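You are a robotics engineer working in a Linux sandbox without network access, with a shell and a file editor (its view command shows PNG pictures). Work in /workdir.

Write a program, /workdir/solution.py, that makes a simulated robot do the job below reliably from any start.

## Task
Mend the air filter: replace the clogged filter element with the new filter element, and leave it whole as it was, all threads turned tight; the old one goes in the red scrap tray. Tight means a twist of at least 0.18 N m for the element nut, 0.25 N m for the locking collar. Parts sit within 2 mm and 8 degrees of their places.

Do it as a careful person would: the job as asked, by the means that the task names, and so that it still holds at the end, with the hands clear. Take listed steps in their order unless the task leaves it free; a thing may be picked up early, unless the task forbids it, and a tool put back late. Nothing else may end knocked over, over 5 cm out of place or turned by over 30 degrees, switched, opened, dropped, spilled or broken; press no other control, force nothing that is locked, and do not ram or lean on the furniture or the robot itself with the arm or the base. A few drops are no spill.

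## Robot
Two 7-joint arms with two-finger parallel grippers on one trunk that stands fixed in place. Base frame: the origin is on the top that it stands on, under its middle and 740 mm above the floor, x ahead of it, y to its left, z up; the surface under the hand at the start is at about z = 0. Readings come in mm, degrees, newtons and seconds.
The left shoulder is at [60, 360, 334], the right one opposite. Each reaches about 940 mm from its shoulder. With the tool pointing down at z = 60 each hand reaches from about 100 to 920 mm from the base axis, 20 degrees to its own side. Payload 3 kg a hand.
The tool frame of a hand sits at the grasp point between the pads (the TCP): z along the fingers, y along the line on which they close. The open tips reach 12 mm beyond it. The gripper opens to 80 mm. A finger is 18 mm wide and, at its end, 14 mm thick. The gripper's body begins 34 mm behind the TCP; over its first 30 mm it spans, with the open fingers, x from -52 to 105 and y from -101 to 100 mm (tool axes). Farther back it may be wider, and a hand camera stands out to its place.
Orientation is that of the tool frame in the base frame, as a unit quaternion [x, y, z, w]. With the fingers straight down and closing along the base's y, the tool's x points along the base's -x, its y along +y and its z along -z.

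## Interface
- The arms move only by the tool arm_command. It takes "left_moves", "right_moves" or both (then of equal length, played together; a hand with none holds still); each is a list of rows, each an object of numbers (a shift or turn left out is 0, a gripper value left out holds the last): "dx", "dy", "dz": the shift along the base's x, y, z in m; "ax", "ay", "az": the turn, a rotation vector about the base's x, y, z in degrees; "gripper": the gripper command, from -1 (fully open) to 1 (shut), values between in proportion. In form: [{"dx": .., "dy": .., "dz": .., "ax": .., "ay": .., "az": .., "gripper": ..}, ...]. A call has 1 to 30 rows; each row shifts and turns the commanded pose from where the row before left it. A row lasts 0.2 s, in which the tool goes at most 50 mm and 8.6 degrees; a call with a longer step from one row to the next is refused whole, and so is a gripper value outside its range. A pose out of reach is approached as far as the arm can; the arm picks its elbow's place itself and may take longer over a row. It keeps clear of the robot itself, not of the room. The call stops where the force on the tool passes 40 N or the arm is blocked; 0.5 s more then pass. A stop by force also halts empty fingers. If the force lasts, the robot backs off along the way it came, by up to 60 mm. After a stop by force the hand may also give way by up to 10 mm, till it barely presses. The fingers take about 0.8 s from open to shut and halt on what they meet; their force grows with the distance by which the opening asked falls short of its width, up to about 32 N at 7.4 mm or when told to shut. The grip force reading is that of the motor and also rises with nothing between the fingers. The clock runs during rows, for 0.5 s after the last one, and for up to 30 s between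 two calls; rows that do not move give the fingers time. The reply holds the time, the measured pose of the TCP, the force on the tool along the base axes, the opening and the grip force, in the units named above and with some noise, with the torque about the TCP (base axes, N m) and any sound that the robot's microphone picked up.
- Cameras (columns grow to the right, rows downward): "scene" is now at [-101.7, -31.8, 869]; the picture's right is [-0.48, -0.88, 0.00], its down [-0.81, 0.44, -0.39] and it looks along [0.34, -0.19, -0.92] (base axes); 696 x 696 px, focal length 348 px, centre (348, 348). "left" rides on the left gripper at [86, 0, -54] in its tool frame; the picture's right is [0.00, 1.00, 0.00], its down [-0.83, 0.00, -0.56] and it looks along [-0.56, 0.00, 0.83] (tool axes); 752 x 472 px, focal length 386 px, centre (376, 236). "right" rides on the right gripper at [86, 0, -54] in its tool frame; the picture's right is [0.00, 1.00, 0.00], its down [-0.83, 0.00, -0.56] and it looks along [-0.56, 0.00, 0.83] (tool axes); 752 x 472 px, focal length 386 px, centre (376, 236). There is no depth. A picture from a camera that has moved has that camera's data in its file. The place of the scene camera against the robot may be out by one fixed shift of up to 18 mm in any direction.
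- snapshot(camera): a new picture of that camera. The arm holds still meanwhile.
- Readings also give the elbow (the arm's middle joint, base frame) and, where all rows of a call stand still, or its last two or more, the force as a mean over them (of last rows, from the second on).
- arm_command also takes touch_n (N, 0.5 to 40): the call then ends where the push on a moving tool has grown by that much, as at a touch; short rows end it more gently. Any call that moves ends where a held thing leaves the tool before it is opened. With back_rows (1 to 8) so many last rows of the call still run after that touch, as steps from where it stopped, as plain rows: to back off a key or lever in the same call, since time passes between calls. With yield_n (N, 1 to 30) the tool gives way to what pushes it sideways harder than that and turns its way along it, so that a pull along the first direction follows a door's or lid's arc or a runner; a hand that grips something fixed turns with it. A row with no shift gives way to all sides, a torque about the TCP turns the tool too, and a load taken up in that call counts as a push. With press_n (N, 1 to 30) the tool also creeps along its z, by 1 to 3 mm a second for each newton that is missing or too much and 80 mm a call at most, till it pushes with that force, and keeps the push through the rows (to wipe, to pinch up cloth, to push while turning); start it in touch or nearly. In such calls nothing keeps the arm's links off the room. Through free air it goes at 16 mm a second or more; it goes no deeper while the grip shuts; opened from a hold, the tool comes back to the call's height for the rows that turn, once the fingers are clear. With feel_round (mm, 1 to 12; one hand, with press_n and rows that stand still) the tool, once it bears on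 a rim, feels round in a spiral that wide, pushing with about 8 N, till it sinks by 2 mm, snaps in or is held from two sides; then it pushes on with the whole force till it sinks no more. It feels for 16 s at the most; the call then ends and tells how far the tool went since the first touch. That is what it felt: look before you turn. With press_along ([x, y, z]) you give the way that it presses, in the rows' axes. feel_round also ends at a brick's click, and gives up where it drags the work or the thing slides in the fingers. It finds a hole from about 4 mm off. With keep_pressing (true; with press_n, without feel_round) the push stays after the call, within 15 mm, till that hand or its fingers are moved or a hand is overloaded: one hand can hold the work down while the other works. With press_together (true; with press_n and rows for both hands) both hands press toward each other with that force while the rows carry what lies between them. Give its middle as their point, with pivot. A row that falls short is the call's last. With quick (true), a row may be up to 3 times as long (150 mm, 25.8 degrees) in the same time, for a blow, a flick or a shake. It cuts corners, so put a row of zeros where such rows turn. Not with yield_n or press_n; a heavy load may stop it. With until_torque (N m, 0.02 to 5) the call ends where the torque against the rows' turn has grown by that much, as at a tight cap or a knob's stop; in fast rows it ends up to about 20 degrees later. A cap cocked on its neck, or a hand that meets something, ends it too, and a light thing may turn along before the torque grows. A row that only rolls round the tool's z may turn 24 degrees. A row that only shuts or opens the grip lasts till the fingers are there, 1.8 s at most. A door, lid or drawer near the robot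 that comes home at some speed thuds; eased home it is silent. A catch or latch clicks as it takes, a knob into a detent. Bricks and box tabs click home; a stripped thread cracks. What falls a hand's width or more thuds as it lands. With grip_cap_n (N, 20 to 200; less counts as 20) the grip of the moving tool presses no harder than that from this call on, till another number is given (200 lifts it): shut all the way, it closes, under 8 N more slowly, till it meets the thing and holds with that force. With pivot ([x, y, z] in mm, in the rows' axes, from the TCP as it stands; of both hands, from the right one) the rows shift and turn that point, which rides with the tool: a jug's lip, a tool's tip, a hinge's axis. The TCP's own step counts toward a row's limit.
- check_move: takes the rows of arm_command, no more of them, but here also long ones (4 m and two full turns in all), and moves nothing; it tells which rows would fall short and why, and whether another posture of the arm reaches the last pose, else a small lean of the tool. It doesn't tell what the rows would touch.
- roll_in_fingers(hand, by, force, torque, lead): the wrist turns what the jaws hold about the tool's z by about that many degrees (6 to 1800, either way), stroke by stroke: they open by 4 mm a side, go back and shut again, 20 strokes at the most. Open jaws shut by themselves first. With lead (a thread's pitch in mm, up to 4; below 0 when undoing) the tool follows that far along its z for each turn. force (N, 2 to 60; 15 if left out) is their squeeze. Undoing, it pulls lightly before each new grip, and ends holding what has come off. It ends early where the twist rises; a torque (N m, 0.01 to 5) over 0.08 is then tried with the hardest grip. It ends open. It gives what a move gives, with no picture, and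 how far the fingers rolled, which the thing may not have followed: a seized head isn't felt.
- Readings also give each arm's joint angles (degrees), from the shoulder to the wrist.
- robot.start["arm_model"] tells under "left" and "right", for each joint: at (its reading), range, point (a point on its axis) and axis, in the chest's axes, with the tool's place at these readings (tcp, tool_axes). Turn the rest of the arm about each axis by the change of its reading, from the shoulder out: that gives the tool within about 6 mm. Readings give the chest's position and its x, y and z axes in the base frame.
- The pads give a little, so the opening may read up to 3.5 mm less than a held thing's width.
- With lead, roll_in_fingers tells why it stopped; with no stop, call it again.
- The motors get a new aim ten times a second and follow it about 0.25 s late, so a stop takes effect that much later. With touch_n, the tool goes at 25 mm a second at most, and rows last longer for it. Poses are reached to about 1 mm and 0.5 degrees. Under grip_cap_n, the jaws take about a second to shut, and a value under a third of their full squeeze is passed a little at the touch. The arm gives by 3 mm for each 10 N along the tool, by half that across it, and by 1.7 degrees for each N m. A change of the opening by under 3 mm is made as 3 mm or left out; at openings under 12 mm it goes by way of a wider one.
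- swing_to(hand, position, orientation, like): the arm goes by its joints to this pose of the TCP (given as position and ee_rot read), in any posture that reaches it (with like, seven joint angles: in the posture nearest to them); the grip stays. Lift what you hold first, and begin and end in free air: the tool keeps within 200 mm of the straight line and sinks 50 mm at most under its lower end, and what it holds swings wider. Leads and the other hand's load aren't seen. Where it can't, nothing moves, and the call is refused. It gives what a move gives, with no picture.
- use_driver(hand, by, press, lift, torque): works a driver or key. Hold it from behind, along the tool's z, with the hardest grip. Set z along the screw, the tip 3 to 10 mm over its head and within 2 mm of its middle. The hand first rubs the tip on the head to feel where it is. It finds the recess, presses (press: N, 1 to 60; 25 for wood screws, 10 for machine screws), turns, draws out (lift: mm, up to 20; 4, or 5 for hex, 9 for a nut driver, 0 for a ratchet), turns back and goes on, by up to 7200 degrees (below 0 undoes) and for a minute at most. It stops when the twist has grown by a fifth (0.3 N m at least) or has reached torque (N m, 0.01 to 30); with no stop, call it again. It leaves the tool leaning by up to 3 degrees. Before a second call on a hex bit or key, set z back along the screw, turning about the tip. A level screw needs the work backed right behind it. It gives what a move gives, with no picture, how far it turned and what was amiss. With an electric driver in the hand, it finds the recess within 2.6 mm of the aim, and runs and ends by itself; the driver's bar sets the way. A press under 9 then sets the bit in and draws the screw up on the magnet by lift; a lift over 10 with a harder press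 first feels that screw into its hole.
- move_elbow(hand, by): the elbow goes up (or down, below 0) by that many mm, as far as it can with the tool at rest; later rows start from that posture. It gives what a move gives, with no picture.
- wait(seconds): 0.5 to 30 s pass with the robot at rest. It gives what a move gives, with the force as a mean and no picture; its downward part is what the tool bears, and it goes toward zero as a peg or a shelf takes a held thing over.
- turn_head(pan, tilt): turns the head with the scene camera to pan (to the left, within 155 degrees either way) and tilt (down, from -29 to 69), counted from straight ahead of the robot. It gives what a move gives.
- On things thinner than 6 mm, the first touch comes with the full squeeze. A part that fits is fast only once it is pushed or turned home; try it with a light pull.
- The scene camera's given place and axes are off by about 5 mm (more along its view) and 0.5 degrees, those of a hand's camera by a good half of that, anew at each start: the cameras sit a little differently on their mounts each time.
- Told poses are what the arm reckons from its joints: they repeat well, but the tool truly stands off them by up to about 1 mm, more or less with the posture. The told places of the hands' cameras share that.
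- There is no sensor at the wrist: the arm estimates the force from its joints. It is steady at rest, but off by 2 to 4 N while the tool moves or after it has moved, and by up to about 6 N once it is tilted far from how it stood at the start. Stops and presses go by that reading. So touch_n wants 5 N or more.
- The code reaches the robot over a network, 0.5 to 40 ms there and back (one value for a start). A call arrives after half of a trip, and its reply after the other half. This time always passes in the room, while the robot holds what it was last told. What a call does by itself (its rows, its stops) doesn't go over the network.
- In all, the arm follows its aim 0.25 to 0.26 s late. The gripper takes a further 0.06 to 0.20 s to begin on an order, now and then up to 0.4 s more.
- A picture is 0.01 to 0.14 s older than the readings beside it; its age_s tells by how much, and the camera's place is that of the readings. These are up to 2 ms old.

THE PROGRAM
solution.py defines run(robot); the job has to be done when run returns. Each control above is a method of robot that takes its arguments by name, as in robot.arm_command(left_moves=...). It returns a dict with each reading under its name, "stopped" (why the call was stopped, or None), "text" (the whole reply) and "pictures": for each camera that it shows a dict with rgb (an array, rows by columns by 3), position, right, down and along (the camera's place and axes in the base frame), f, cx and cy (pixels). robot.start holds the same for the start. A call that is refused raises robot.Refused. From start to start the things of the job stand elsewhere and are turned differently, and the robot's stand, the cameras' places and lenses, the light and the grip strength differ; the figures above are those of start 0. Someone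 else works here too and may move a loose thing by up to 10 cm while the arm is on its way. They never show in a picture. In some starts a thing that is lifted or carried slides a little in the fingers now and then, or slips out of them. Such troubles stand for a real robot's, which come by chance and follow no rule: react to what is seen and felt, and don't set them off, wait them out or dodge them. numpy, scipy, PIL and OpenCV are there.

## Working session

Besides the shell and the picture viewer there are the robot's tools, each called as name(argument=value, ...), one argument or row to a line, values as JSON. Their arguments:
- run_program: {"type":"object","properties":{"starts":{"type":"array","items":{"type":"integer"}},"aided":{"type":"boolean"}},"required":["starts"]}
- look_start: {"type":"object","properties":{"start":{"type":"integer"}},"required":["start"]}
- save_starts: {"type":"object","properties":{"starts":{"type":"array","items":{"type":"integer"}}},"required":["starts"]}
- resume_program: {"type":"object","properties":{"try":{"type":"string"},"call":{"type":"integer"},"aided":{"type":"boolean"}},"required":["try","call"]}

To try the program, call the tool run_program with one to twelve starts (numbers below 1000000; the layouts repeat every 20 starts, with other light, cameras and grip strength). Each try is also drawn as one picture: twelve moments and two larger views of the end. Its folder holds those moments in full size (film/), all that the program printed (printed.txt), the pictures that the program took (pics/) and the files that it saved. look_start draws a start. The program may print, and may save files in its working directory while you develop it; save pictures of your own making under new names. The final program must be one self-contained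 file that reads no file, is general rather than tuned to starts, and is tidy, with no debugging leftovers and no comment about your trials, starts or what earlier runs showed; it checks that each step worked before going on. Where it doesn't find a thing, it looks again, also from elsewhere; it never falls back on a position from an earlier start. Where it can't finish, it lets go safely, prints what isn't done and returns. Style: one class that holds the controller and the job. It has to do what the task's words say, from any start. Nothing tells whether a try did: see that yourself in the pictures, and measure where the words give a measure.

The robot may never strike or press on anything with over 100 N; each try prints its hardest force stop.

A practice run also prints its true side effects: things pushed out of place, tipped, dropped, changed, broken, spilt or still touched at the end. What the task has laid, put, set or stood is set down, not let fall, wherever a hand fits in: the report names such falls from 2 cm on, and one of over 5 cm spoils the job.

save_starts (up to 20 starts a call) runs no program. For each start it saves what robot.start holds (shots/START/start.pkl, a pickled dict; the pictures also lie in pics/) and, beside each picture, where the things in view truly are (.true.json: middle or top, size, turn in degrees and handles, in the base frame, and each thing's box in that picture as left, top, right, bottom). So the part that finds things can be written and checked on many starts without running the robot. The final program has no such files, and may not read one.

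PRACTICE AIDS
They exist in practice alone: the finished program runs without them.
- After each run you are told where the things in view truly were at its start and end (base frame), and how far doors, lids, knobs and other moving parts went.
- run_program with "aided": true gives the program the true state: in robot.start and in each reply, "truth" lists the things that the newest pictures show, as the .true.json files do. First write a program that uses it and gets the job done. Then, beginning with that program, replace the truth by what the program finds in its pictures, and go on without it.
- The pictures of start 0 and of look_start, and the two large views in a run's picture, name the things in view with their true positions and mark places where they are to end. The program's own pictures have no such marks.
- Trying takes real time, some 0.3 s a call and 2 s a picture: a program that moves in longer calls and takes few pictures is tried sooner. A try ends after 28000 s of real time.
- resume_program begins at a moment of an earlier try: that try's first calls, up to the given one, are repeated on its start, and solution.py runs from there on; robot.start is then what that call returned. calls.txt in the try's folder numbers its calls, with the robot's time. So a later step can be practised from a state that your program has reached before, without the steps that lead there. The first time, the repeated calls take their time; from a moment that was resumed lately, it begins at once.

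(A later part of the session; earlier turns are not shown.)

View /workdir/pics/m0.png

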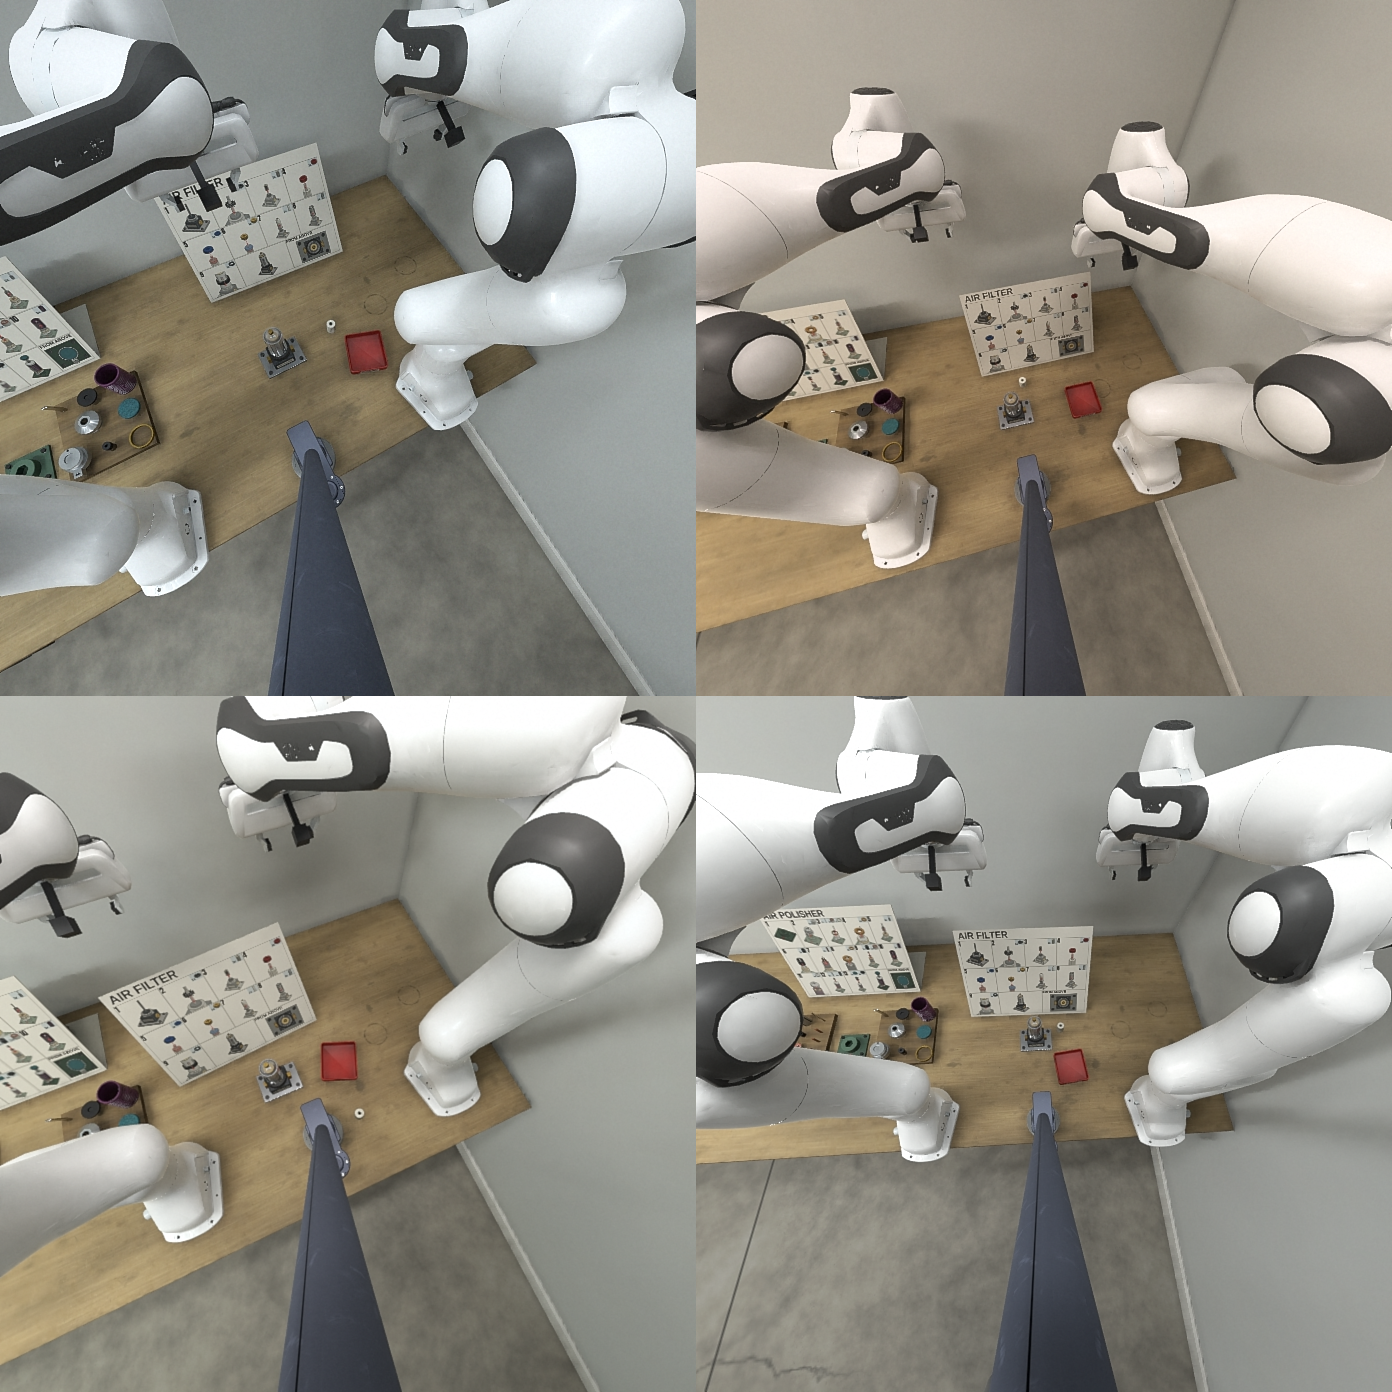

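View /workdir/pics/m1.png

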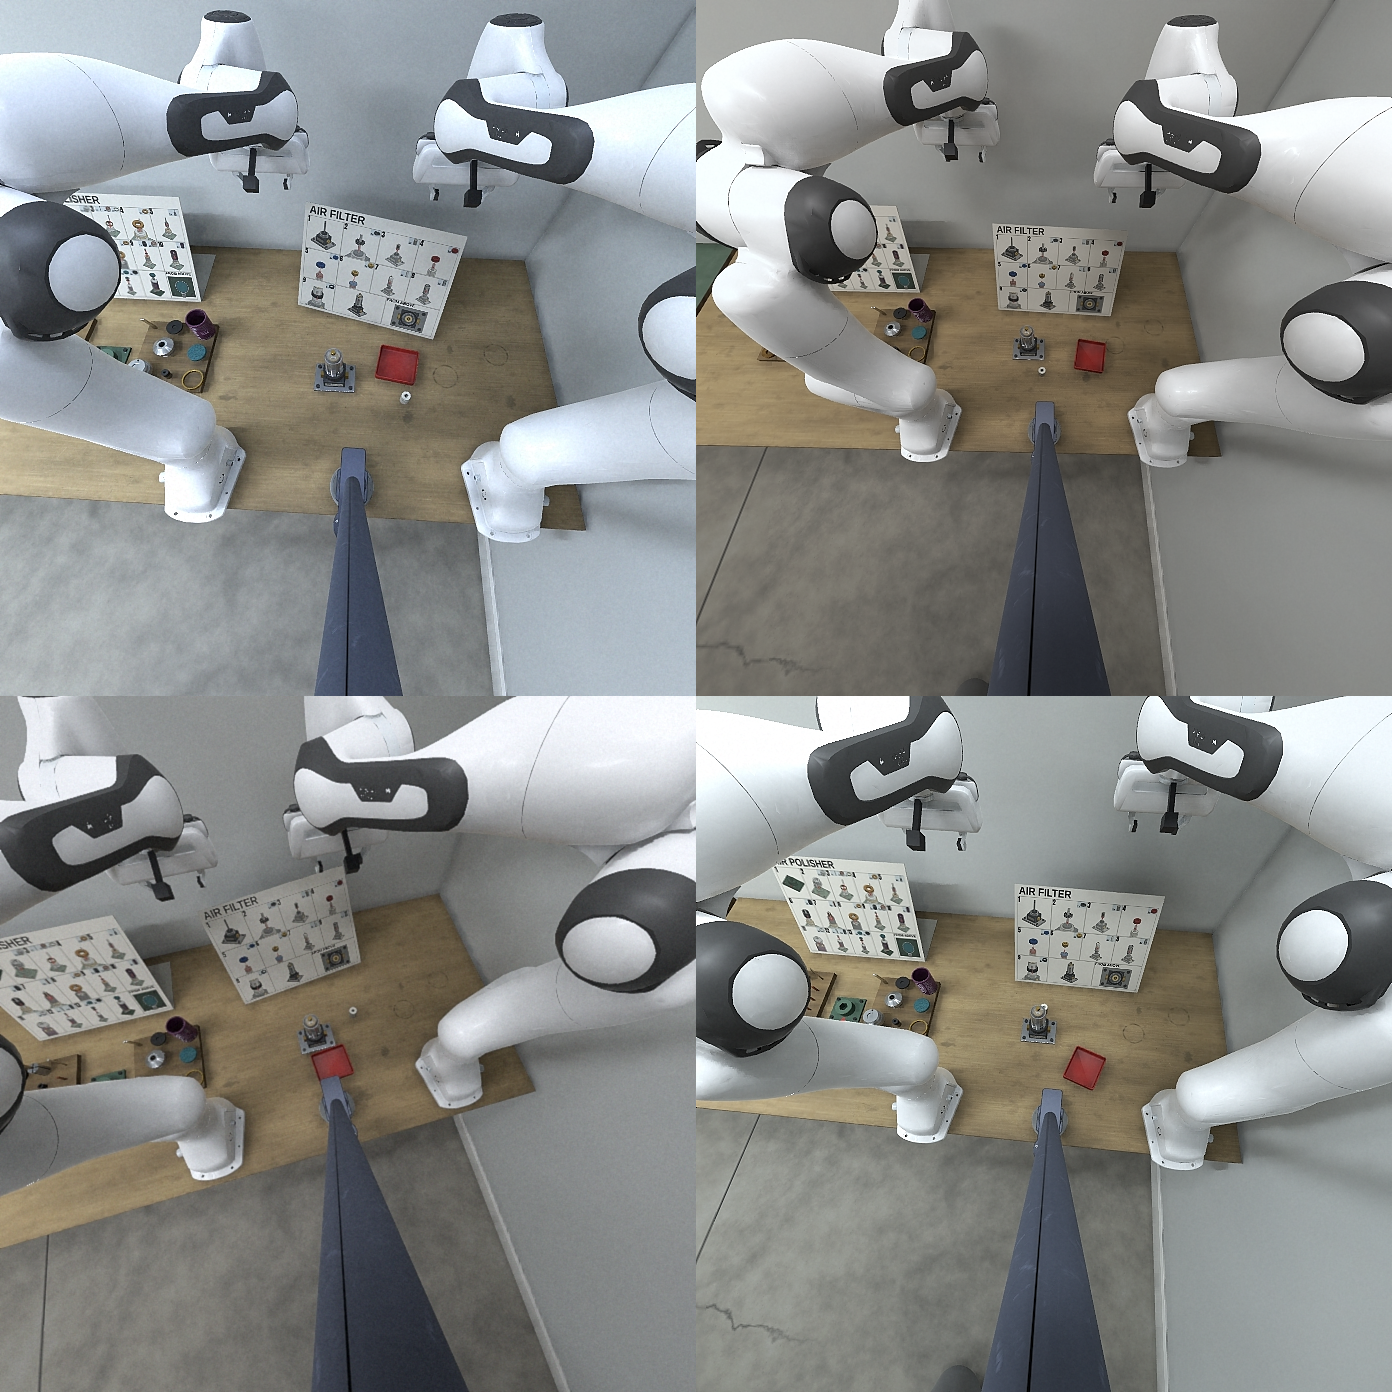

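```bash
mkdir -p /workdir/dev; cd /workdir; cat > dev/base.py <<'EOF'
import numpy as np, cv2, pickle, time
from scipy.spatial.transform import Rotation as Rot

def down(yaw=0.0, tilt=0.0):
    """tool down; yaw about base z; tilt about tool y"""
    return Rot.from_euler('z', yaw, degrees=True) * Rot.from_quat([0, 1, 0, 0]) * Rot.from_euler('y', tilt, degrees=True)

class B:
    def __init__(s, robot):
        s.r = robot; s.last = robot.start; s.n = 0
    def pos(s, h): return np.array(s.last[h + '_position'], float)
    def rot(s, h): return Rot.from_quat(s.last[h + '_ee_rot'])
    def keep(s, rep):
        if 'left_position' in rep: s.last = rep
        return rep
    def rows(s, h, p, R=None, step=45, ang=8, grip=None):
        d = np.array(p, float) - s.pos(h)
        rv = np.zeros(3) if R is None else (R * s.rot(h).inv()).as_rotvec(degrees=True)
        n = int(max(1, np.ceil(np.linalg.norm(d) / step), np.ceil(np.linalg.norm(rv) / ang)))
        row = dict(dx=d[0] / n / 1e3, dy=d[1] / n / 1e3, dz=d[2] / n / 1e3, ax=rv[0] / n, ay=rv[1] / n, az=rv[2] / n)
        if grip is not None: row['gripper'] = grip
        return [dict(row) for _ in range(n)]
    def cmd(s, h, rows, **k):
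        rep = s.keep(s.r.arm_command(**{h + '_moves': rows}, **k))
        return rep
    def go(s, h, p, R=None, step=45, grip=None, **k):
        rows = s.rows(h, p, R, step, grip=grip)
        for i in range(0, len(rows), 30):
            rep = s.cmd(h, rows[i:i + 30], **k)
            if rep['stopped']: break
        s.say(h, 'go %s' % np.round(p, 1))
        return rep
    def say(s, h, tag=''):
        l = s.last
        print(tag, '| t', l['time'], 'p', l[h + '_position'], 'q', l[h + '_ee_rot'], 'F', l[h + '_ft_force'], 'T', l[h + '_torque'], 'w', l[h + '_grip_width'], 'gf', l[h + '_grasp_force'], 'J', l[h + '_joint angles'], 'stop', l['stopped'])
    def snap(s, cam, name=None):
        rep = s.r.snapshot(camera=cam)
        pic = rep['pictures'][cam]
        if name:
            pickle.dump((pic, rep.get('truth')), open(name + '.pkl', 'wb'))
            cv2.imwrite(name + '.png', pic['rgb'][..., ::-1])
        return pic
EOF
cat dev/base.py > solution.py; cat >> solution.py <<'EOF'

def run(robot):
    b = B(robot)
    print(robot.start.keys())
    h = 'right'
    rep = b.go('left', [400, 250, 450], down())
    print(rep['text']); print(rep.keys(), rep['pictures'].keys())
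    # leaflet
    for i, y in enumerate([-250, -143, -40]):
        b.go(h, [470, y, 300], down(0, -10))
        b.snap(h, 'leaf_hi%d' % i)
    for i, y in enumerate([-40, -143, -250]):
        b.go(h, [470, y, 215], down(0, -10))
        b.snap(h, 'leaf_lo%d' % i)
    b.go(h, [330, -200, 300], down(0))
    b.go(h, [280, -40, 260], down(0))
    rep = robot.snapshot(camera=h); print(rep['text']); print(rep.keys())
    b.snap(h, 'f0')
    b.go(h, [280, -40, 200], down(0))
    b.snap(h, 'f1')
    b.go(h, [280, -40, 260], down(0))
    b.go(h, [280, -160, 230], down(90))
    b.go(h, [280, -130, 130], down(90))
    b.snap(h, 'f2')
    b.go(h, [280, -110, 90], down(90))
    b.snap(h, 'f3')
    b.go(h, [280, -130, 250], down(90))
EOF
```

```text
(no output)
```

run_program(
  starts=[0],
  aided=true,
)

```text
start 0: the program ran to its end; ended at 21 s after 26 calls; force stops 1, the hardest at 40 N; side effects: none; picture: runs/002_start0/film.png
truly, at the start (base frame, mm): new filter element middle [292.0, -195.0, 18.0], turned 57.0 degrees; clear filter bowl middle [280.0, -40.0, 111.0], turned -90.0 degrees; slotted guard middle [280.0, -40.0, 100.0], turned -90.0 degrees; element nut middle [280.0, -40.0, 129.0], turned -90.0 degrees; locking collar middle [280.0, -40.0, 58.0], turned -90.0 degrees; scrap top [184.0, -244.0, 4.0], turned -109.0 degrees; filter leaflet middle [618.0, -143.0, 133.0], turned -92.0 degrees
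truly, at the end (base frame, mm): new filter element middle [292.0, -195.0, 18.0], turned 57.0 degrees; element seal middle [280.0, -40.0, 110.0], turned -90.0 degrees; baffle disc middle [280.0, -40.0, 118.0], turned -90.0 degrees; clear filter bowl middle [280.0, -40.0, 111.0], turned -90.0 degrees; slotted guard middle [280.0, -40.0, 100.0], turned -90.0 degrees; element nut middle [280.0, -40.0, 129.0], turned -90.0 degrees; locking collar middle [280.0, -40.0, 58.0], turned -90.0 degrees; clogged filter element middle [280.0, -40.0, 88.0], turned -90.0 degrees; scrap top [184.0, -244.0, 4.0], turned -109.0 degrees; red scrap tray middle [184.0, -244.0, 11.0], turned -109.0 degrees; filter leaflet middle [618.0, -143.0, 133.0], turned -92.0 degrees; ribbed grip middle [398.0, 345.0, 54.0], turned -90.0 degrees; fleece disc middle [322.0, 345.0, 30.0], turned -90.0 degrees
0, 0.996, 0.001, 0.085] F [-0.3, -2.3, 0.9] T [0.43, -0.12, 0.06] w 80.0 gf 0.0 J [-4.3, -8.3, 42.9, 132.9, -0.4, 45.6, 39.0] stop None
go [470 -40 215] | t 7.2 p [469.5, -39.3, 215.8] q [0.0, 0.996, 0.0, 0.089] F [0.3, -1.9, 0.6] T [0.33, 0.05, 0.12] w 80.0 gf 0.1 J [-5.2, 2.7, 44.0, 137.4, -15.0, 33.5, 50.6] stop None
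go [ 470 -143  215] | t 8.4 p [470.4, -143.8, 213.9] q [-0.002, 0.996, 0.003, 0.084] F [-0.6, -0.2, 1.6] T [0.12, 0.08, 0.04] w 80.0 gf 0.2 J [-7.4, -8.4, 36.7, 148.8, 1.2, 29.4, 28.2] stop None
go [ 470 -250  215] | t 9.6 p [470.5, -250.5, 215.2] q [-0.003, 0.996, 0.0, 0.087] F [-1.4, -0.9, 0.5] T [0.09, 0.03, 0.01] w 80.0 gf 0.1 J [-11.2, -15.4, 28.7, 156.3, 9.5, 27.9, 8.9] stop None
go [ 330 -200  300] | t 11.0 p [330.0, -199.5, 299.6] q [0.003, 1.0, -0.004, 0.005] F [0.4, -1.6, -1.3] T [0.25, 0.05, 0.05] w 80.0 gf 0.0 J [4.5, -46.0, 26.0, 160.7, 19.9, 63.3, 14.5] stop None
go [280 -40 260] | t 12.3 p [279.3, -40.0, 261.0] q [0.001, 1.0, -0.001, -0.003] F [-0.4, -2.2, -0.7] T [0.29, -0.06, 0.11] w 80.0 gf 0.0 J [8.7, -31.6, 47.1, 151.8, 28.2, 54.7, 33.9] stop None
taken
dict_keys(['stopped', 'text', 'taken', 'truth', 'pictures'])
go [280 -40 200] | t 13.3 p [280.5, -39.6, 199.8] q [0.0, 1.0, 0.001, -0.003] F [-1.3, -0.9, 0.6] T [0.12, -0.16, 0.07] w 80.0 gf 0.1 J [5.6, -22.4, 53.1, 155.5, 27.7, 41.9, 35.2] stop None
go [280 -40 260] | t 14.3 p [280.1, -39.8, 260.0] q [0.001, 1.0, 0.0, 0.002] F [-1.7, 0.6, -1.4] T [0.02, -0.03, -0.02] w 80.0 gf 0.0 J [9.2, -31.4, 46.7, 152.1, 27.8, 53.9, 34.3] stop None
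go [ 280 -160  230] | t 17.2 p [280.3, -160.5, 229.9] q [0.71, -0.705, -0.003, 0.001] F [-0.9, -0.8, -0.2] T [0.15, -0.05, 0.07] w 80.0 gf 0.0 J [27.8, -39.5, 17.0, 170.0, 14.6, 49.2, -59.1] stop None
go [ 280 -130  130] | t 18.6 p [279.7, -129.9, 129.6] q [-0.706, 0.708, -0.003, 0.001] F [0.2, -1.2, 2.6] T [0.19, -0.02, 0.09] w 80.0 gf 0.0 J [26.4, -14.2, 24.3, 170.7, 14.2, 22.9, -52.9] stop None
go [ 280 -110   90] | t 19.6 p [279.9, -112.5, 95.1] q [-0.707, 0.708, -0.004, -0.001] F [-2.7, -3.5, 3.7] T [0.53, -0.08, 0.2] w 80.0 gf 0.1 J [21.7, -3.1, 28.2, 168.2, 4.2, 14.8, -44.2] stop stopped in row 1 (right hand): the force on the tool passed its limit at 40 N (the readings are from after the stop); the commanded pose is now the measured one
go [ 280 -130  250] | t 21.0 p [279.6, -130.4, 248.9] q [-0.706, 0.708, 0.001, 0.0] F [-0.5, -1.1, -1.2] T [0.14, 0.01, 0.04] w 80.0 gf 0.0 J [28.8, -37.5, 19.2, 165.3, 15.0, 51.6, -55.0] stop None
```

```bash
cd /workdir; ls runs/002_start0 runs/002_start0/*/ ; head -c 3000 runs/002_start0/printed.txt; cat runs/002_start0/calls.txt | cut -c1-200 | head -10
```

```text
runs/002_start0:
calls.txt
f0.pkl
f0.png
f1.pkl
f1.png
f2.pkl
f2.png
f3.pkl
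f3.png
film
film.png
leaf_hi0.pkl
leaf_hi0.png
leaf_hi1.pkl
leaf_hi1.png
leaf_hi2.pkl
leaf_hi2.png
leaf_lo0.pkl
leaf_lo0.png
leaf_lo1.pkl
leaf_lo1.png
leaf_lo2.pkl
leaf_lo2.png
pics
printed.txt
solution.py

runs/002_start0/film/:
00_0s.png
01_0s.png
02_5s.png
03_5s.png
04_5s.png
05_11s.png
06_11s.png
07_17s.png
08_17s.png
09_17s.png
10_21s.png
11_21s.png

runs/002_start0/pics/:
000_left.json
000_left.png
000_right.json
000_right.png
000_scene.json
000_scene.png
003_right.json
003_right.png
006_right.json
006_right.png
008_right.json
008_right.png
010_right.json
010_right.png
012_right.json
012_right.png
014_right.json
014_right.png
018_right.json
018_right.png
019_right.json
019_right.png
021_right.json
021_right.png
026_right.json
026_right.png
028_right.json
028_right.png
dict_keys(['stopped', 'text', 'time', 'left_position', 'left_ee_rot', 'left_ft_force', 'left_torque', 'left_grip_width', 'left_grasp_force', 'left_joint angles', 'left_elbow', 'right_position', 'right_ee_rot', 'right_ft_force', 'right_torque', 'right_grip_width', 'right_grasp_force', 'right_joint angles', 'right_elbow', 'chest position', 'chest axes', 'head pan, tilt', 'truth', 'pictures', 'arm_model'])
go [400 250 450] | t 2.0 p [400.1, 250.3, 450.5] q [0.0, 1.0, -0.003, 0.0] F [-1.4, -2.3, 0.4] T [0.38, -0.11, -0.11] w 80.0 gf 0.1 J [29.8, -37.3, -9.1, 135.7, -5.3, 81.2, 23.3] stop None
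time: 2.0
left_position: [400.1, 250.3, 450.5]
left_ee_rot: [0.0, 1.0, -0.003, 0.0]
left_ft_force: [-1.4, -2.3, 0.4]
left_torque: [0.38, -0.11, -0.11]
left_grip_width: 80.0
left_grasp_force: 0.1
left_joint angles: [29.8, -37.3, -9.1, 135.7, -5.3, 81.2, 23.3]
left_elbow: [-43.2, 434.0, 635.1]
right_position: [440.4, -505.0, 362.5]
right_ee_rot: [0.001, 1.0, 0.0, 0.0]
right_ft_force: [0.1, -0.1, -0.6]
right_torque: [0.03, 0.09, -0.04]
right_grip_width: 80.0
right_grasp_force: 0.0
right_joint angles: [-20.9, -26.0, 0.0, 140.6, 0.0, 65.4, -20.8]
right_elbow: [-0.1, -336.8, 653.9]
left joints allow a turn about the tool's z of: [290.0, -170.0]
chest position: [-0.2, 0.0, 333.9]
chest axes: [[1.0, 0.0001, 0.0], [-0.0001, 1.0, 0.0], [0.0, 0.0, 1.0]]
head pan, tilt: [-28.5, 67.1]
dict_keys(['stopped', 'text', 'time', 'left_position', 'left_ee_rot', 'left_ft_force', 'left_torque', 'left_grip_width', 'left_grasp_force', 'left_joint angles', 'left_elbow', 'right_position', 'right_ee_rot', 'right_ft_force', 'right_torque', 'right_grip_width', 'right_grasp_force', 'right_joint angles', 'right_elbow', "left joints allow a turn about the tool's z of", 'chest position', 'chest axes', 'head pan, tilt', 'truth', 'pictures']) dict_keys([])
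go [ 470 -250  300] | t 3.9 p [469.4, -250.3, 300.2] q [0.002, 0.996, -0.001, 0.088] F [-0.4, -0.8, 1.0] T [0.16, -0.01, -0.03] w 80.0 gf 0.2 J [-6.5, -25.9, 22.5, 151.2, 10.1, 43.5, 8.1] stop None
go [ 470 -143  300] | t 5.0 p [469.7, -143.0, 299.4] q [0.0, 0.996, 0.0, 0.089] F [-0.1, -2.3, -1.0] T [0.42, 0.04, 0.06] w 80.0 gf 0.1 J [-4.2, -19.3, 33.0, 144.0, 8.1, 43.6, 22.6] stop None
go [470 -40 300] | t 6.2 p [470.3, -40.2, 300.0] q [0.0, 0.996, 0.001, 0.085] F [-0.3, -2.3, 0.9] T [0.43, -0.12, 0.06] w 80.0 gf 0.0 J [-4.3, -8.3, 42.9, 132.9, -0.4, 45.6, 39.0] stop None
go [470 -40 215] | t 7.2 p [469.5, -39.3, 215.8] q [0.0, 0.996, 0.0, 0.089] F [0.3, -1.9, 0.6] T [0.33, 0.05, 0.12] w 80.0 gf 0.1 J [-5.2, 2.7, 44.0, 137.4, -15.0, 33.5, 50.6] stop None
go [ 470 -143  215] | t 8.4 p [470.4, -143.8, 213.9] q [-0.002, 0.996, 0.003, 0.084] F [-0.6, -0.2, 1.6] T [0.12, 0.08, 0.04] w 80.0 gf 0.2 J [-7.4, -8.4, 36.7, 148.8, 1.2, 29.4, 28.2] stop None
go [ 470 -250  215] | t 9.6 p [470.5, -250.5, 215.2] q [-0.003, 0.996, 0.0, 0.087] F [-1.4, -0.9, 0.5] T [0.09, 0.03, 0.01] w 80.0 gf 0.1 J [-11.2, -15.4, 28.7, 156.3, 9.5, 27.9, 8.9] stop None
go [ 3301 2.0 s arm_command
2 3.9 s arm_command
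3 3.9 s snapshot
4 5.0 s arm_command
5 5.1 s snapshot
6 6.2 s arm_command
7 6.3 s snapshot
8 7.2 s arm_command
9 7.2 s snapshot
10 8.4 s arm_command
```

View /workdir/runs/002_start0/film.png

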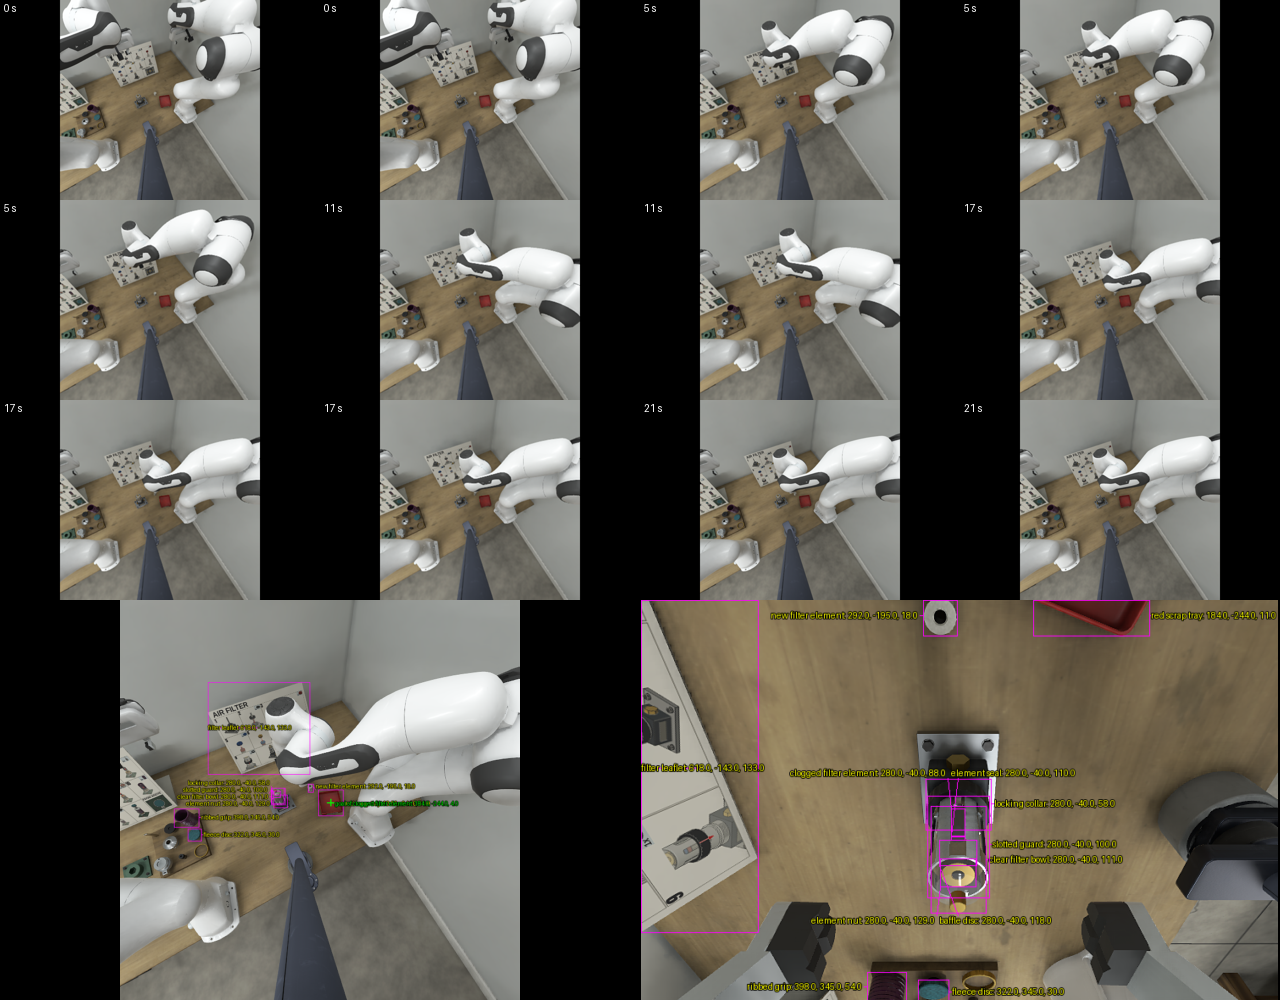

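```bash
cd /workdir; python3 -c "
import cv2,numpy as np,pickle
d='runs/002_start0/'
a=[cv2.imread(d+n+'.png')[::-1,::-1] for n in ['leaf_hi2','leaf_hi0','leaf_lo0','leaf_lo2']]
cv2.imwrite('pics/a.png',np.vstack([np.hstack(a[:2]),np.hstack(a[2:])]))
a=[cv2.imread(d+n+'.png')[::-1,::-1] for n in ['f0','f1','f2','f3']]
cv2.imwrite('pics/b.png',np.vstack([np.hstack(a[:2]),np.hstack(a[2:])]))
p,t=pickle.load(open(d+'f2.pkl','rb'))
print(t)
"
```

```text
[{'name': 'new filter element', 'centre': [292.0, -195.0, 18.0], 'size': [24.0, 23.0, 36.0], 'yaw': 57.0, 'tilt': 0, 'foot_top_z': [0.0, 36.0]}, {'name': 'element seal', 'centre': [280.0, -40.0, 110.0], 'size': [24.0, 24.0, 8.0], 'yaw': -90.0, 'tilt': 0, 'foot_top_z': [106.0, 114.0]}, {'name': 'clear filter bowl', 'centre': [280.0, -40.0, 111.0], 'size': [49.0, 49.0, 109.0], 'yaw': -90.0, 'tilt': 0, 'foot_top_z': [56.0, 165.0]}, {'name': 'slotted guard', 'centre': [280.0, -40.0, 100.0], 'size': [50.0, 50.0, 80.0], 'yaw': -90.0, 'tilt': 0, 'foot_top_z': [60.0, 140.0]}, {'name': 'element nut', 'centre': [280.0, -40.0, 129.0], 'size': [26.0, 25.0, 15.0], 'yaw': -90.0, 'tilt': 0, 'foot_top_z': [122.0, 137.0]}, {'name': 'locking collar', 'centre': [280.0, -40.0, 58.0], 'size': [59.0, 59.0, 17.0], 'yaw': -90.0, 'tilt': 0, 'foot_top_z': [50.0, 67.0]}, {'name': 'clogged filter element', 'centre': [280.0, -40.0, 88.0], 'size': [24.0, 23.0, 36.0], 'yaw': -90.0, 'tilt': 0, 'foot_top_z': [70.0, 106.0]}, {'name': 'scrap', 'top': [184.0, -244.0, 4.0], 'size': [94.0, 104.0], 'yaw': -109.0}, {'name': 'red scrap tray', 'centre': [184.0, -244.0, 11.0], 'size': [100.0, 110.0, 22.0], 'yaw': -109.0, 'tilt': 0, 'foot_top_z': [0.0, 22.0]}, {'name': 'filter leaflet', 'centre': [618.0, -143.0, 133.0], 'size': [420.0, 193.0, 265.0], 'yaw': -92.0, 'tilt':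 0, 'foot_top_z': [0.0, 265.0]}, {'name': 'ribbed grip', 'centre': [398.0, 345.0, 54.0], 'size': [57.0, 57.0, 76.0], 'yaw': -90.0, 'tilt': 0, 'foot_top_z': [16.0, 92.0]}, {'name': 'fleece disc', 'centre': [322.0, 345.0, 30.0], 'size': [51.0, 51.0, 13.0], 'yaw': -90.0, 'tilt': 0, 'foot_top_z': [23.0, 36.0]}]
```

View /workdir/pics/a.png

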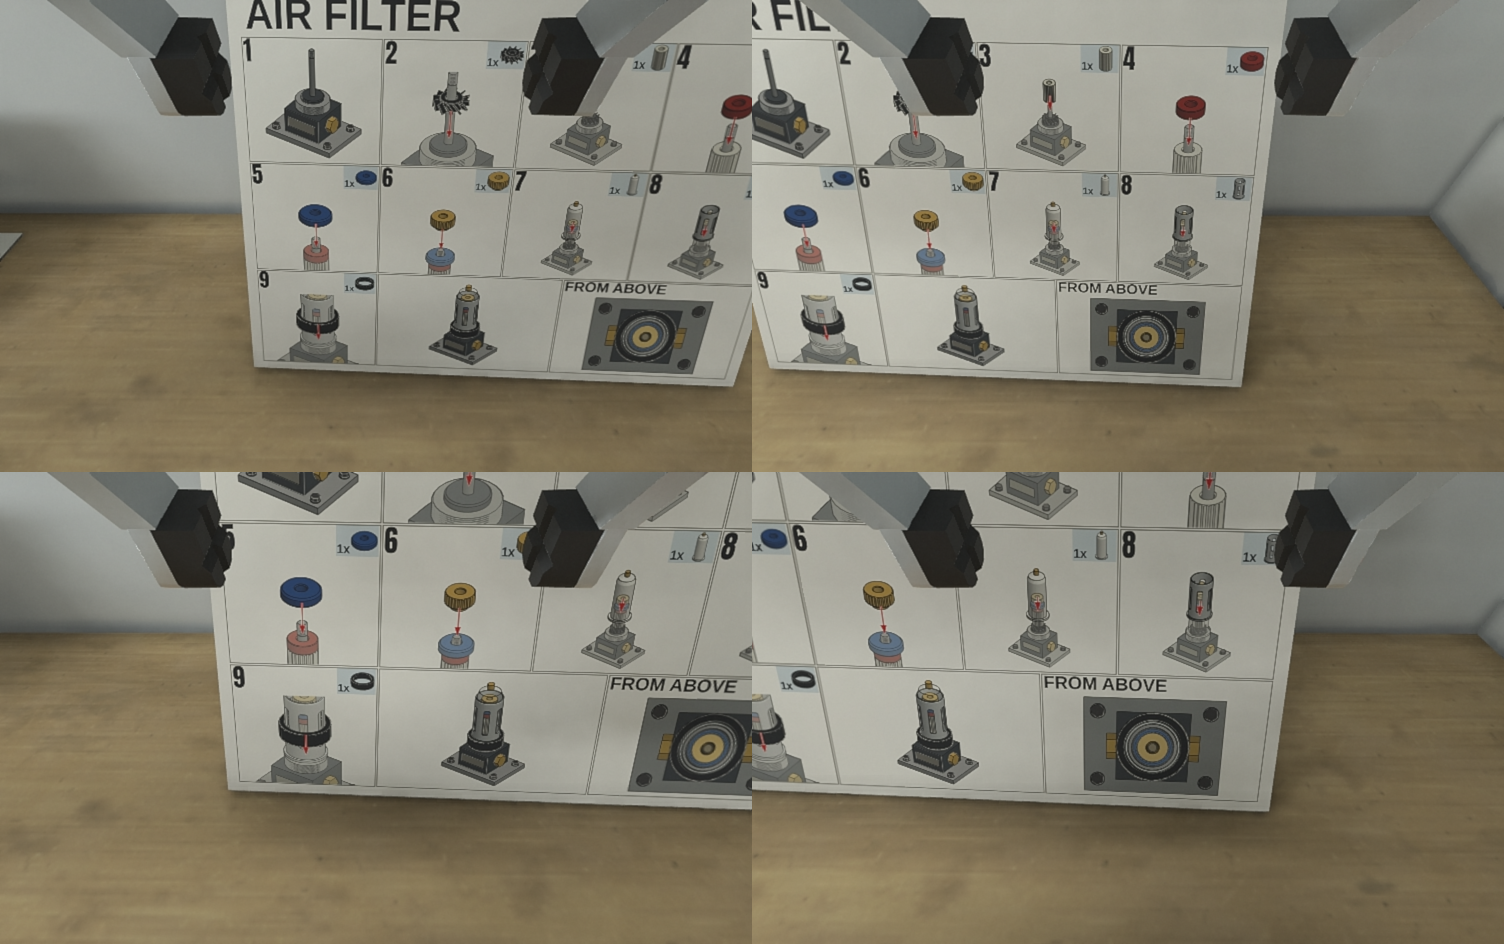

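View /workdir/pics/b.png

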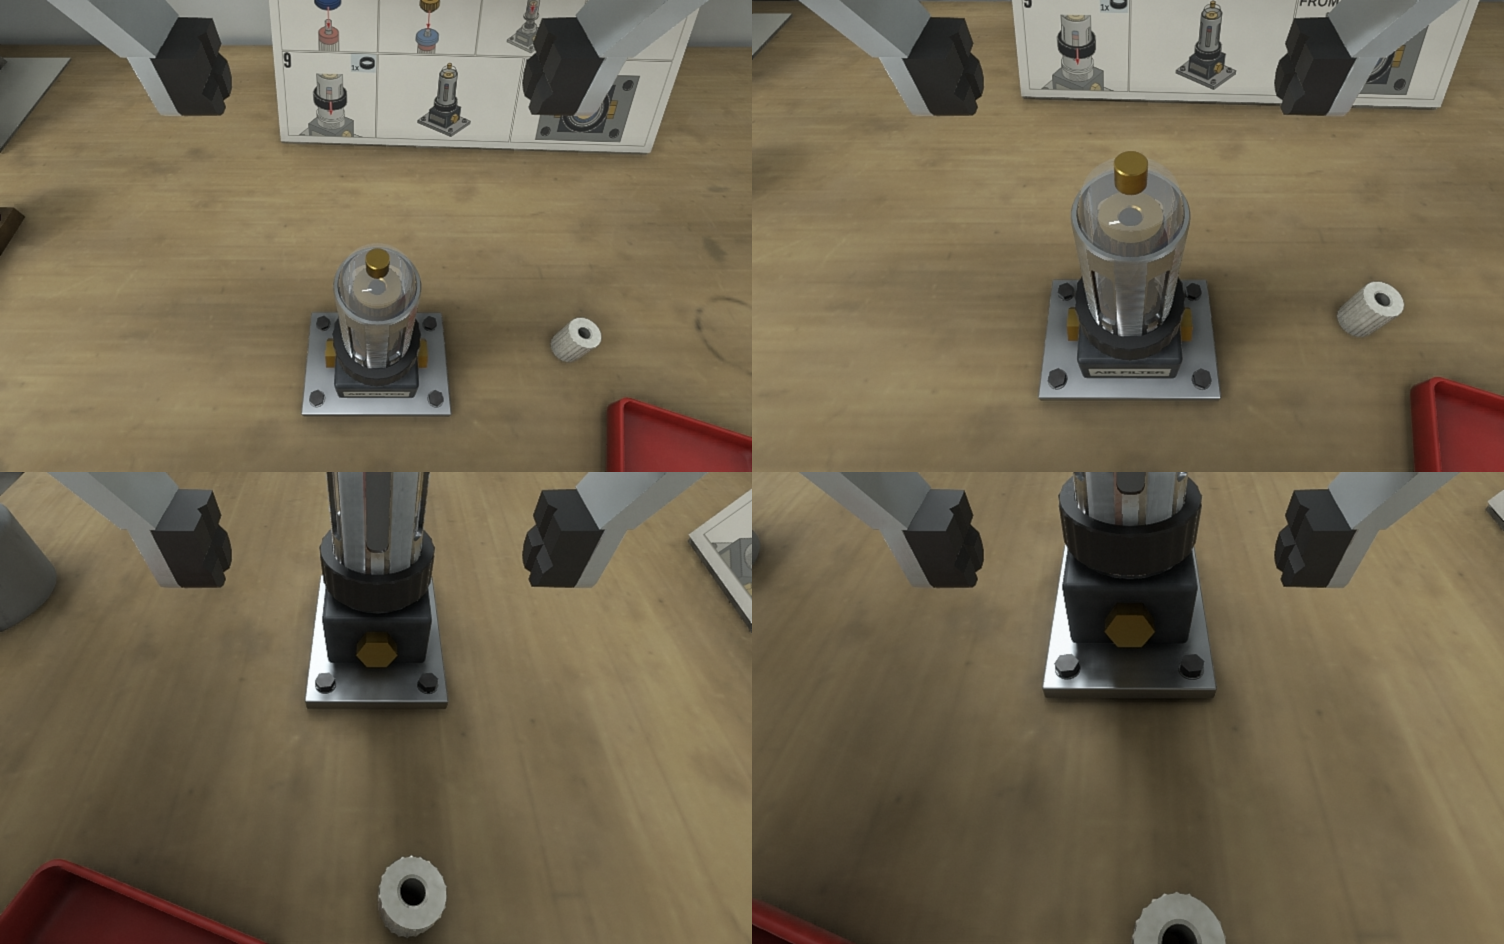

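```bash
cd /workdir; cat > dev/kin.py <<'EOF'
import numpy as np, pickle
from scipy.spatial.transform import Rotation as Rot
class Arm:
    def __init__(s, start, h):
        m = start['arm_model'][h]
        C = np.array(start['chest axes']).T; c = np.array(start['chest position'])
        s.at = np.array(m['at']); s.rng = np.array(m['range'])
        s.pt = np.array(m['point']) @ C.T + c
        s.ax = np.array(m['axis']) @ C.T; s.ax /= np.linalg.norm(s.ax, axis=1)[:, None]
        s.tcp = C @ m['tcp'] + c
        s.R = C @ np.array(m['tool_axes']).T
    def fk(s, q):
        R = np.eye(3); t = np.zeros(3); P = []; A = []
        for p, a, d in zip(s.pt, s.ax, np.radians(np.array(q) - s.at)):
            P.append(R @ p + t); A.append(R @ a)
            K = np.array([[0, -a[2], a[1]], [a[2], 0, -a[0]], [-a[1], a[0], 0]])
            r = np.eye(3) + np.sin(d) * K + (1 - np.cos(d)) * K @ K
            t = t + R @ (p - r @ p); R = R @ r
        return R @ s.tcp + t, R @ s.R, np.array(P), np.array(A)
    def ik(s, p, R, q0, it=80):
        q = np.array(q0, float)
        for _ in range(it):
            t, Rt, P, A = s.fk(q)
            e = np.r_[(p - t) / 300, Rot.from_matrix(R @ Rt.T).as_rotvec()]
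            if np.linalg.norm(e) < 1e-4: return q
            J = np.vstack([np.cross(A, t - P).T / 300, A.T])
            dq = J.T @ np.linalg.solve(J @ J.T + 1e-3 * np.eye(6), e)
            dq *= min(1, 0.4 / np.abs(dq).max())
            q = np.clip(q + np.degrees(dq), s.rng[:, 0] + 1, s.rng[:, 1] - 1)
        return None
def side(az, tilt):
    """tool z toward azimuth az, dipping by tilt; camera (tool x) up"""
    a, t = np.radians([az, tilt])
    z = np.array([np.cos(a) * np.cos(t), np.sin(a) * np.cos(t), -np.sin(t)])
    x = np.array([np.cos(a) * np.sin(t), np.sin(a) * np.sin(t), np.cos(t)])
    return np.c_[x, np.cross(z, x), z]
if __name__ == '__main__':
    np.set_printoptions(precision=0, suppress=True, linewidth=200)
    st = pickle.load(open('shots/0/start.pkl', 'rb'))
    rs = np.random.RandomState(0)
    for h, azs in (('left', range(-150, -29, 20)), ('right', range(50, 151, 20))):
        A = Arm(st, h)
        for f in [(280, 60), (280, -40), (180, 60)]:
            for az in azs:
                sols = []
                for k in range(40):
                    q = A.ik(np.array([*f, 58.]), side(az, 8), rs.uniform(A.rng[:, 0], A.rng[:, 1]))
                    if q is None: continue
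                    _, _, P, _ = A.fk(q)
                    mar = np.minimum(q - A.rng[:, 0], A.rng[:, 1] - q).min()
                    if P[4][2] > 120 and P[3][2] > 250: sols.append((mar, q, P[3], P[4]))
                sols.sort(key=lambda x: -x[0])
                print(h, f, az, len(sols), *(sols[0] if sols else []))
EOF
python3 dev/kin.py
```

```text
left (280, 60) -150 9 45.86507743184862 [ 44.  40. -17. 128.  62.  97.   6.] [267. 193. 524.] [442. 165. 174.]
left (280, 60) -130 14 35.34096113926529 [ 68.  46. -41. 139.  88. 110.   2.] [211. 128. 508.] [402. 209. 174.]
left (280, 60) -110 11 24.480102736530114 [ 41.  33. -16. 150.  97.  91.  -0.] [256. 222. 556.] [347. 241. 174.]
left (280, 60) -90 10 17.104026212303552 [ -8.  35.  27. 157. 109.  70. -13.] [304. 356. 551.] [300. 253. 172.]
left (280, 60) -70 20 15.400646983264522 [-50.  68.  48. 159. 121.  46. -47.] [307. 562. 403.] [274. 267. 146.]
left (280, 60) -50 8 10.312342211935032 [-43.  70.  41. 164. 135.  73. -59.] [329. 539. 382.] [210. 261. 132.]
left (280, 60) -30 15 15.32533142364764 [ -36.  -52.  134.  159. -117.   55.   31.] [-138.  145.  481.] [ 89. 117. 161.]
left (280, -40) -150 14 53.394579077959506 [ 23.  44.  14. 121.  59.  82.  19.] [306. 234. 508.] [433.  82. 169.]
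left (280, -40) -130 10 42.29428690060385 [ 43.  38.  -7. 132.  87.  87.  11.] [255. 191. 534.] [392. 118. 173.]
left (280, -40) -110 14 32.748733117627296 [  8.  38.  27. 141.  99.  65.   1.] [306. 288. 536.] [345. 142. 174.]
left (280, -40) -90 17 28.05264536020323 [-19.  55.  50. 146. 118.  49. -24.] [353. 397. 473.] [315. 154. 167.]
left (280, -40) -70 4 19.647479193373556 [-10.  50.  44. 153. 144.  70. -34.] [346. 352. 490.] [259. 160. 159.]
left (280, -40) -50 7 24.7573789665679 [ -29.  -69.  128.  149. -136.   53.   49.] [-183.  152.  400.] [103.  68. 144.]
left (280, -40) -30 13 29.623517136353996 [ -27.  -69.  123.  143. -112.   32.   29.] [-188.  158.  404.] [ 91.  20. 163.]
left (180, 60) -150 14 32.83722924672588 [ 91.  53. -50. 141.  84. 119.  -5.] [117.  74. 480.] [351. 149. 174.]
left (180, 60) -130 12 21.726606060800492 [ 41.  31.  -8. 152.  85.  86.  -4.] [244. 215. 561.] [308. 204. 174.]
left (180, 60) -110 17 13.957264072047735 [-25.  46.  44. 160.  89.  51. -14.] [327. 422. 511.] [266. 234. 171.]
left (180, 60) -90 6 8.610583005987138 [-19.  45.  37. 165. 113.  64. -31.] [332. 403. 509.] [225. 254. 162.]
left (180, 60) -70 4 5.677596161692151 [  -9.  -67.  146.  168. -124.   70.   58.] [-246.  264.  396.] [ 42. 221. 133.]
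left (180, 60) -50 13 11.02107572597194 [   7.  -72.  134.  163. -110.   35.   48.] [-263.  339.  377.] [  3. 168. 145.]
left (180, 60) -30 14 12.438694978104394 [ 135.   34.  -24.  162. -101.   71.   16.] [-85. 165. 553.] [  1. 136. 171.]
right (280, 60) 50 6 21.923726017621846 [ 132.   50.  -45.  149. -142.   66.   31.] [ -83. -113.  493.] [121. -60. 162.]
right (280, 60) 70 8 12.672023955279116 [ 151.   80.  -51.  151. -149.   72.   64.] [-191. -150.  335.] [ 137. -100.  125.]
right (280, 60) 90 13 27.775278416913153 [  8.  39.  32. 146. 127.  67. -12.] [ 305. -282.  535.] [ 299. -133.  172.]
right (280, 60) 110 16 35.32251476957157 [-14.  53.  49. 139.  91.  45.  -1.] [ 352. -367.  480.] [ 347. -121.  174.]
right (280, 60) 130 15 44.21377690073558 [ 50.  39. -12. 130.  91.  89.  12.] [ 240. -169.  528.] [390. -99. 172.]
right (280, 60) 150 17 54.44940243100426 [ 25.  45.  14. 118.  60.  81.  21.] [ 305. -225.  503.] [432. -64. 168.]
right (280, -40) 50 6 12.004650819673344 [ -42.  -54.  138.  162. -138.   74.   42.] [-118. -123.  471.] [ 109. -152.  152.]
right (280, -40) 70 14 11.291785659990325 [ 150.   79.  -40.  163. -140.   85.   67.] [-195. -155.  329.] [ 135. -200.  121.]
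right (280, -40) 90 15 20.414469809948088 [-37.  55.  51. 154. 104.  44. -21.] [ 330. -484.  470.] [ 312. -234.  168.]
right (280, -40) 110 12 24.46439291959723 [ 73.  43. -41. 150. 110. 109.   5.] [ 187. -125.  522.] [ 339. -224.  174.]
right (280, -40) 130 13 36.233998282545855 [ 56.  40. -28. 138.  85. 100.   4.] [ 236. -167.  530.] [ 399. -192.  174.]
right (280, -40) 150 9 44.16958673813451 [ -5.  45.  32. 130.  42.  73.  23.] [ 337. -341.  506.] [ 431. -166.  167.]
right (180, 60) 50 10 23.0884464281867 [ -29.  -49.  135.  151. -125.   58.   25.] [-153. -174.  497.] [ 27. -64. 166.]
right (180, 60) 70 5 11.73339190543183 [ -45.  -43.  142.  158. -152.   81.   29.] [ -91. -137.  519.] [  74. -108.  163.]
right (180, 60) 90 10 23.216093616529918 [-18.  67.  52. 151. 130.  49. -45.] [ 375. -395.  413.] [ 242. -136.  149.]
right (180, 60) 110 14 25.034008182007597 [ 21.  36.  27. 149. 115.  69.  -8.] [ 277. -238.  546.] [ 258. -117.  173.]
right (180, 60) 130 16 32.522658388884906 [ 57.  34.  -8. 141. 100.  86.   5.] [ 203. -160.  549.] [298. -93. 174.]
right (180, 60) 150 12 43.39066825375568 [ 52.  38.  -4. 131.  78.  87.  11.] [ 224. -159.  532.] [339. -51. 172.]
```

```bash
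cd /workdir; cat >> dev/base.py <<'EOF'

def side(az, tilt):
    a, t = np.radians([az, tilt])
    z = np.array([np.cos(a) * np.cos(t), np.sin(a) * np.cos(t), -np.sin(t)])
    x = np.array([np.cos(a) * np.sin(t), np.sin(a) * np.sin(t), np.cos(t)])
    return Rot.from_matrix(np.c_[x, np.cross(z, x), z])
EOF
cat dev/base.py > solution.py; cat >> solution.py <<'EOF'

def run(robot):
    b = B(robot)
    h = 'left'
    b.go(h, [280, 80, 300], down(-90))
    for z in (125, 110, 100, 85, 60):
        b.go(h, [280, 60, z], down(-90))
        b.go(h, [280, -10, z], down(-90), step=4, touch_n=7)
        b.go(h, [280, 60, z], down(-90))
    b.go(h, [280, 60, 250], down(-90))
    R = side(-90, 8)
    rep = b.keep(robot.swing_to(hand=h, position=[280, 60, 200], orientation=list(R.as_quat()), like=[0, 40, 30, 140, 115, 60, -15]))
    print(rep['text'])
    for tilt in (0, 8, 16):
        b.go(h, [280, 50, 90], side(-90, tilt))
        b.go(h, [280, 50, 10], side(-90, tilt), step=4, touch_n=7)
        b.snap('scene', 'sc%d' % tilt)
        b.go(h, [280, 50, 90], side(-90, tilt))
    for tilt in (0, 8, 16, 24):
        b.go(h, [280, 20, 60], side(-90, tilt))
        b.go(h, [280, -70, 60], side(-90, tilt), step=4, touch_n=7)
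        b.snap(h, 'side%d' % tilt)
        b.go(h, [280, 20, 60], side(-90, tilt))
EOF
```

```text
(no output)
```

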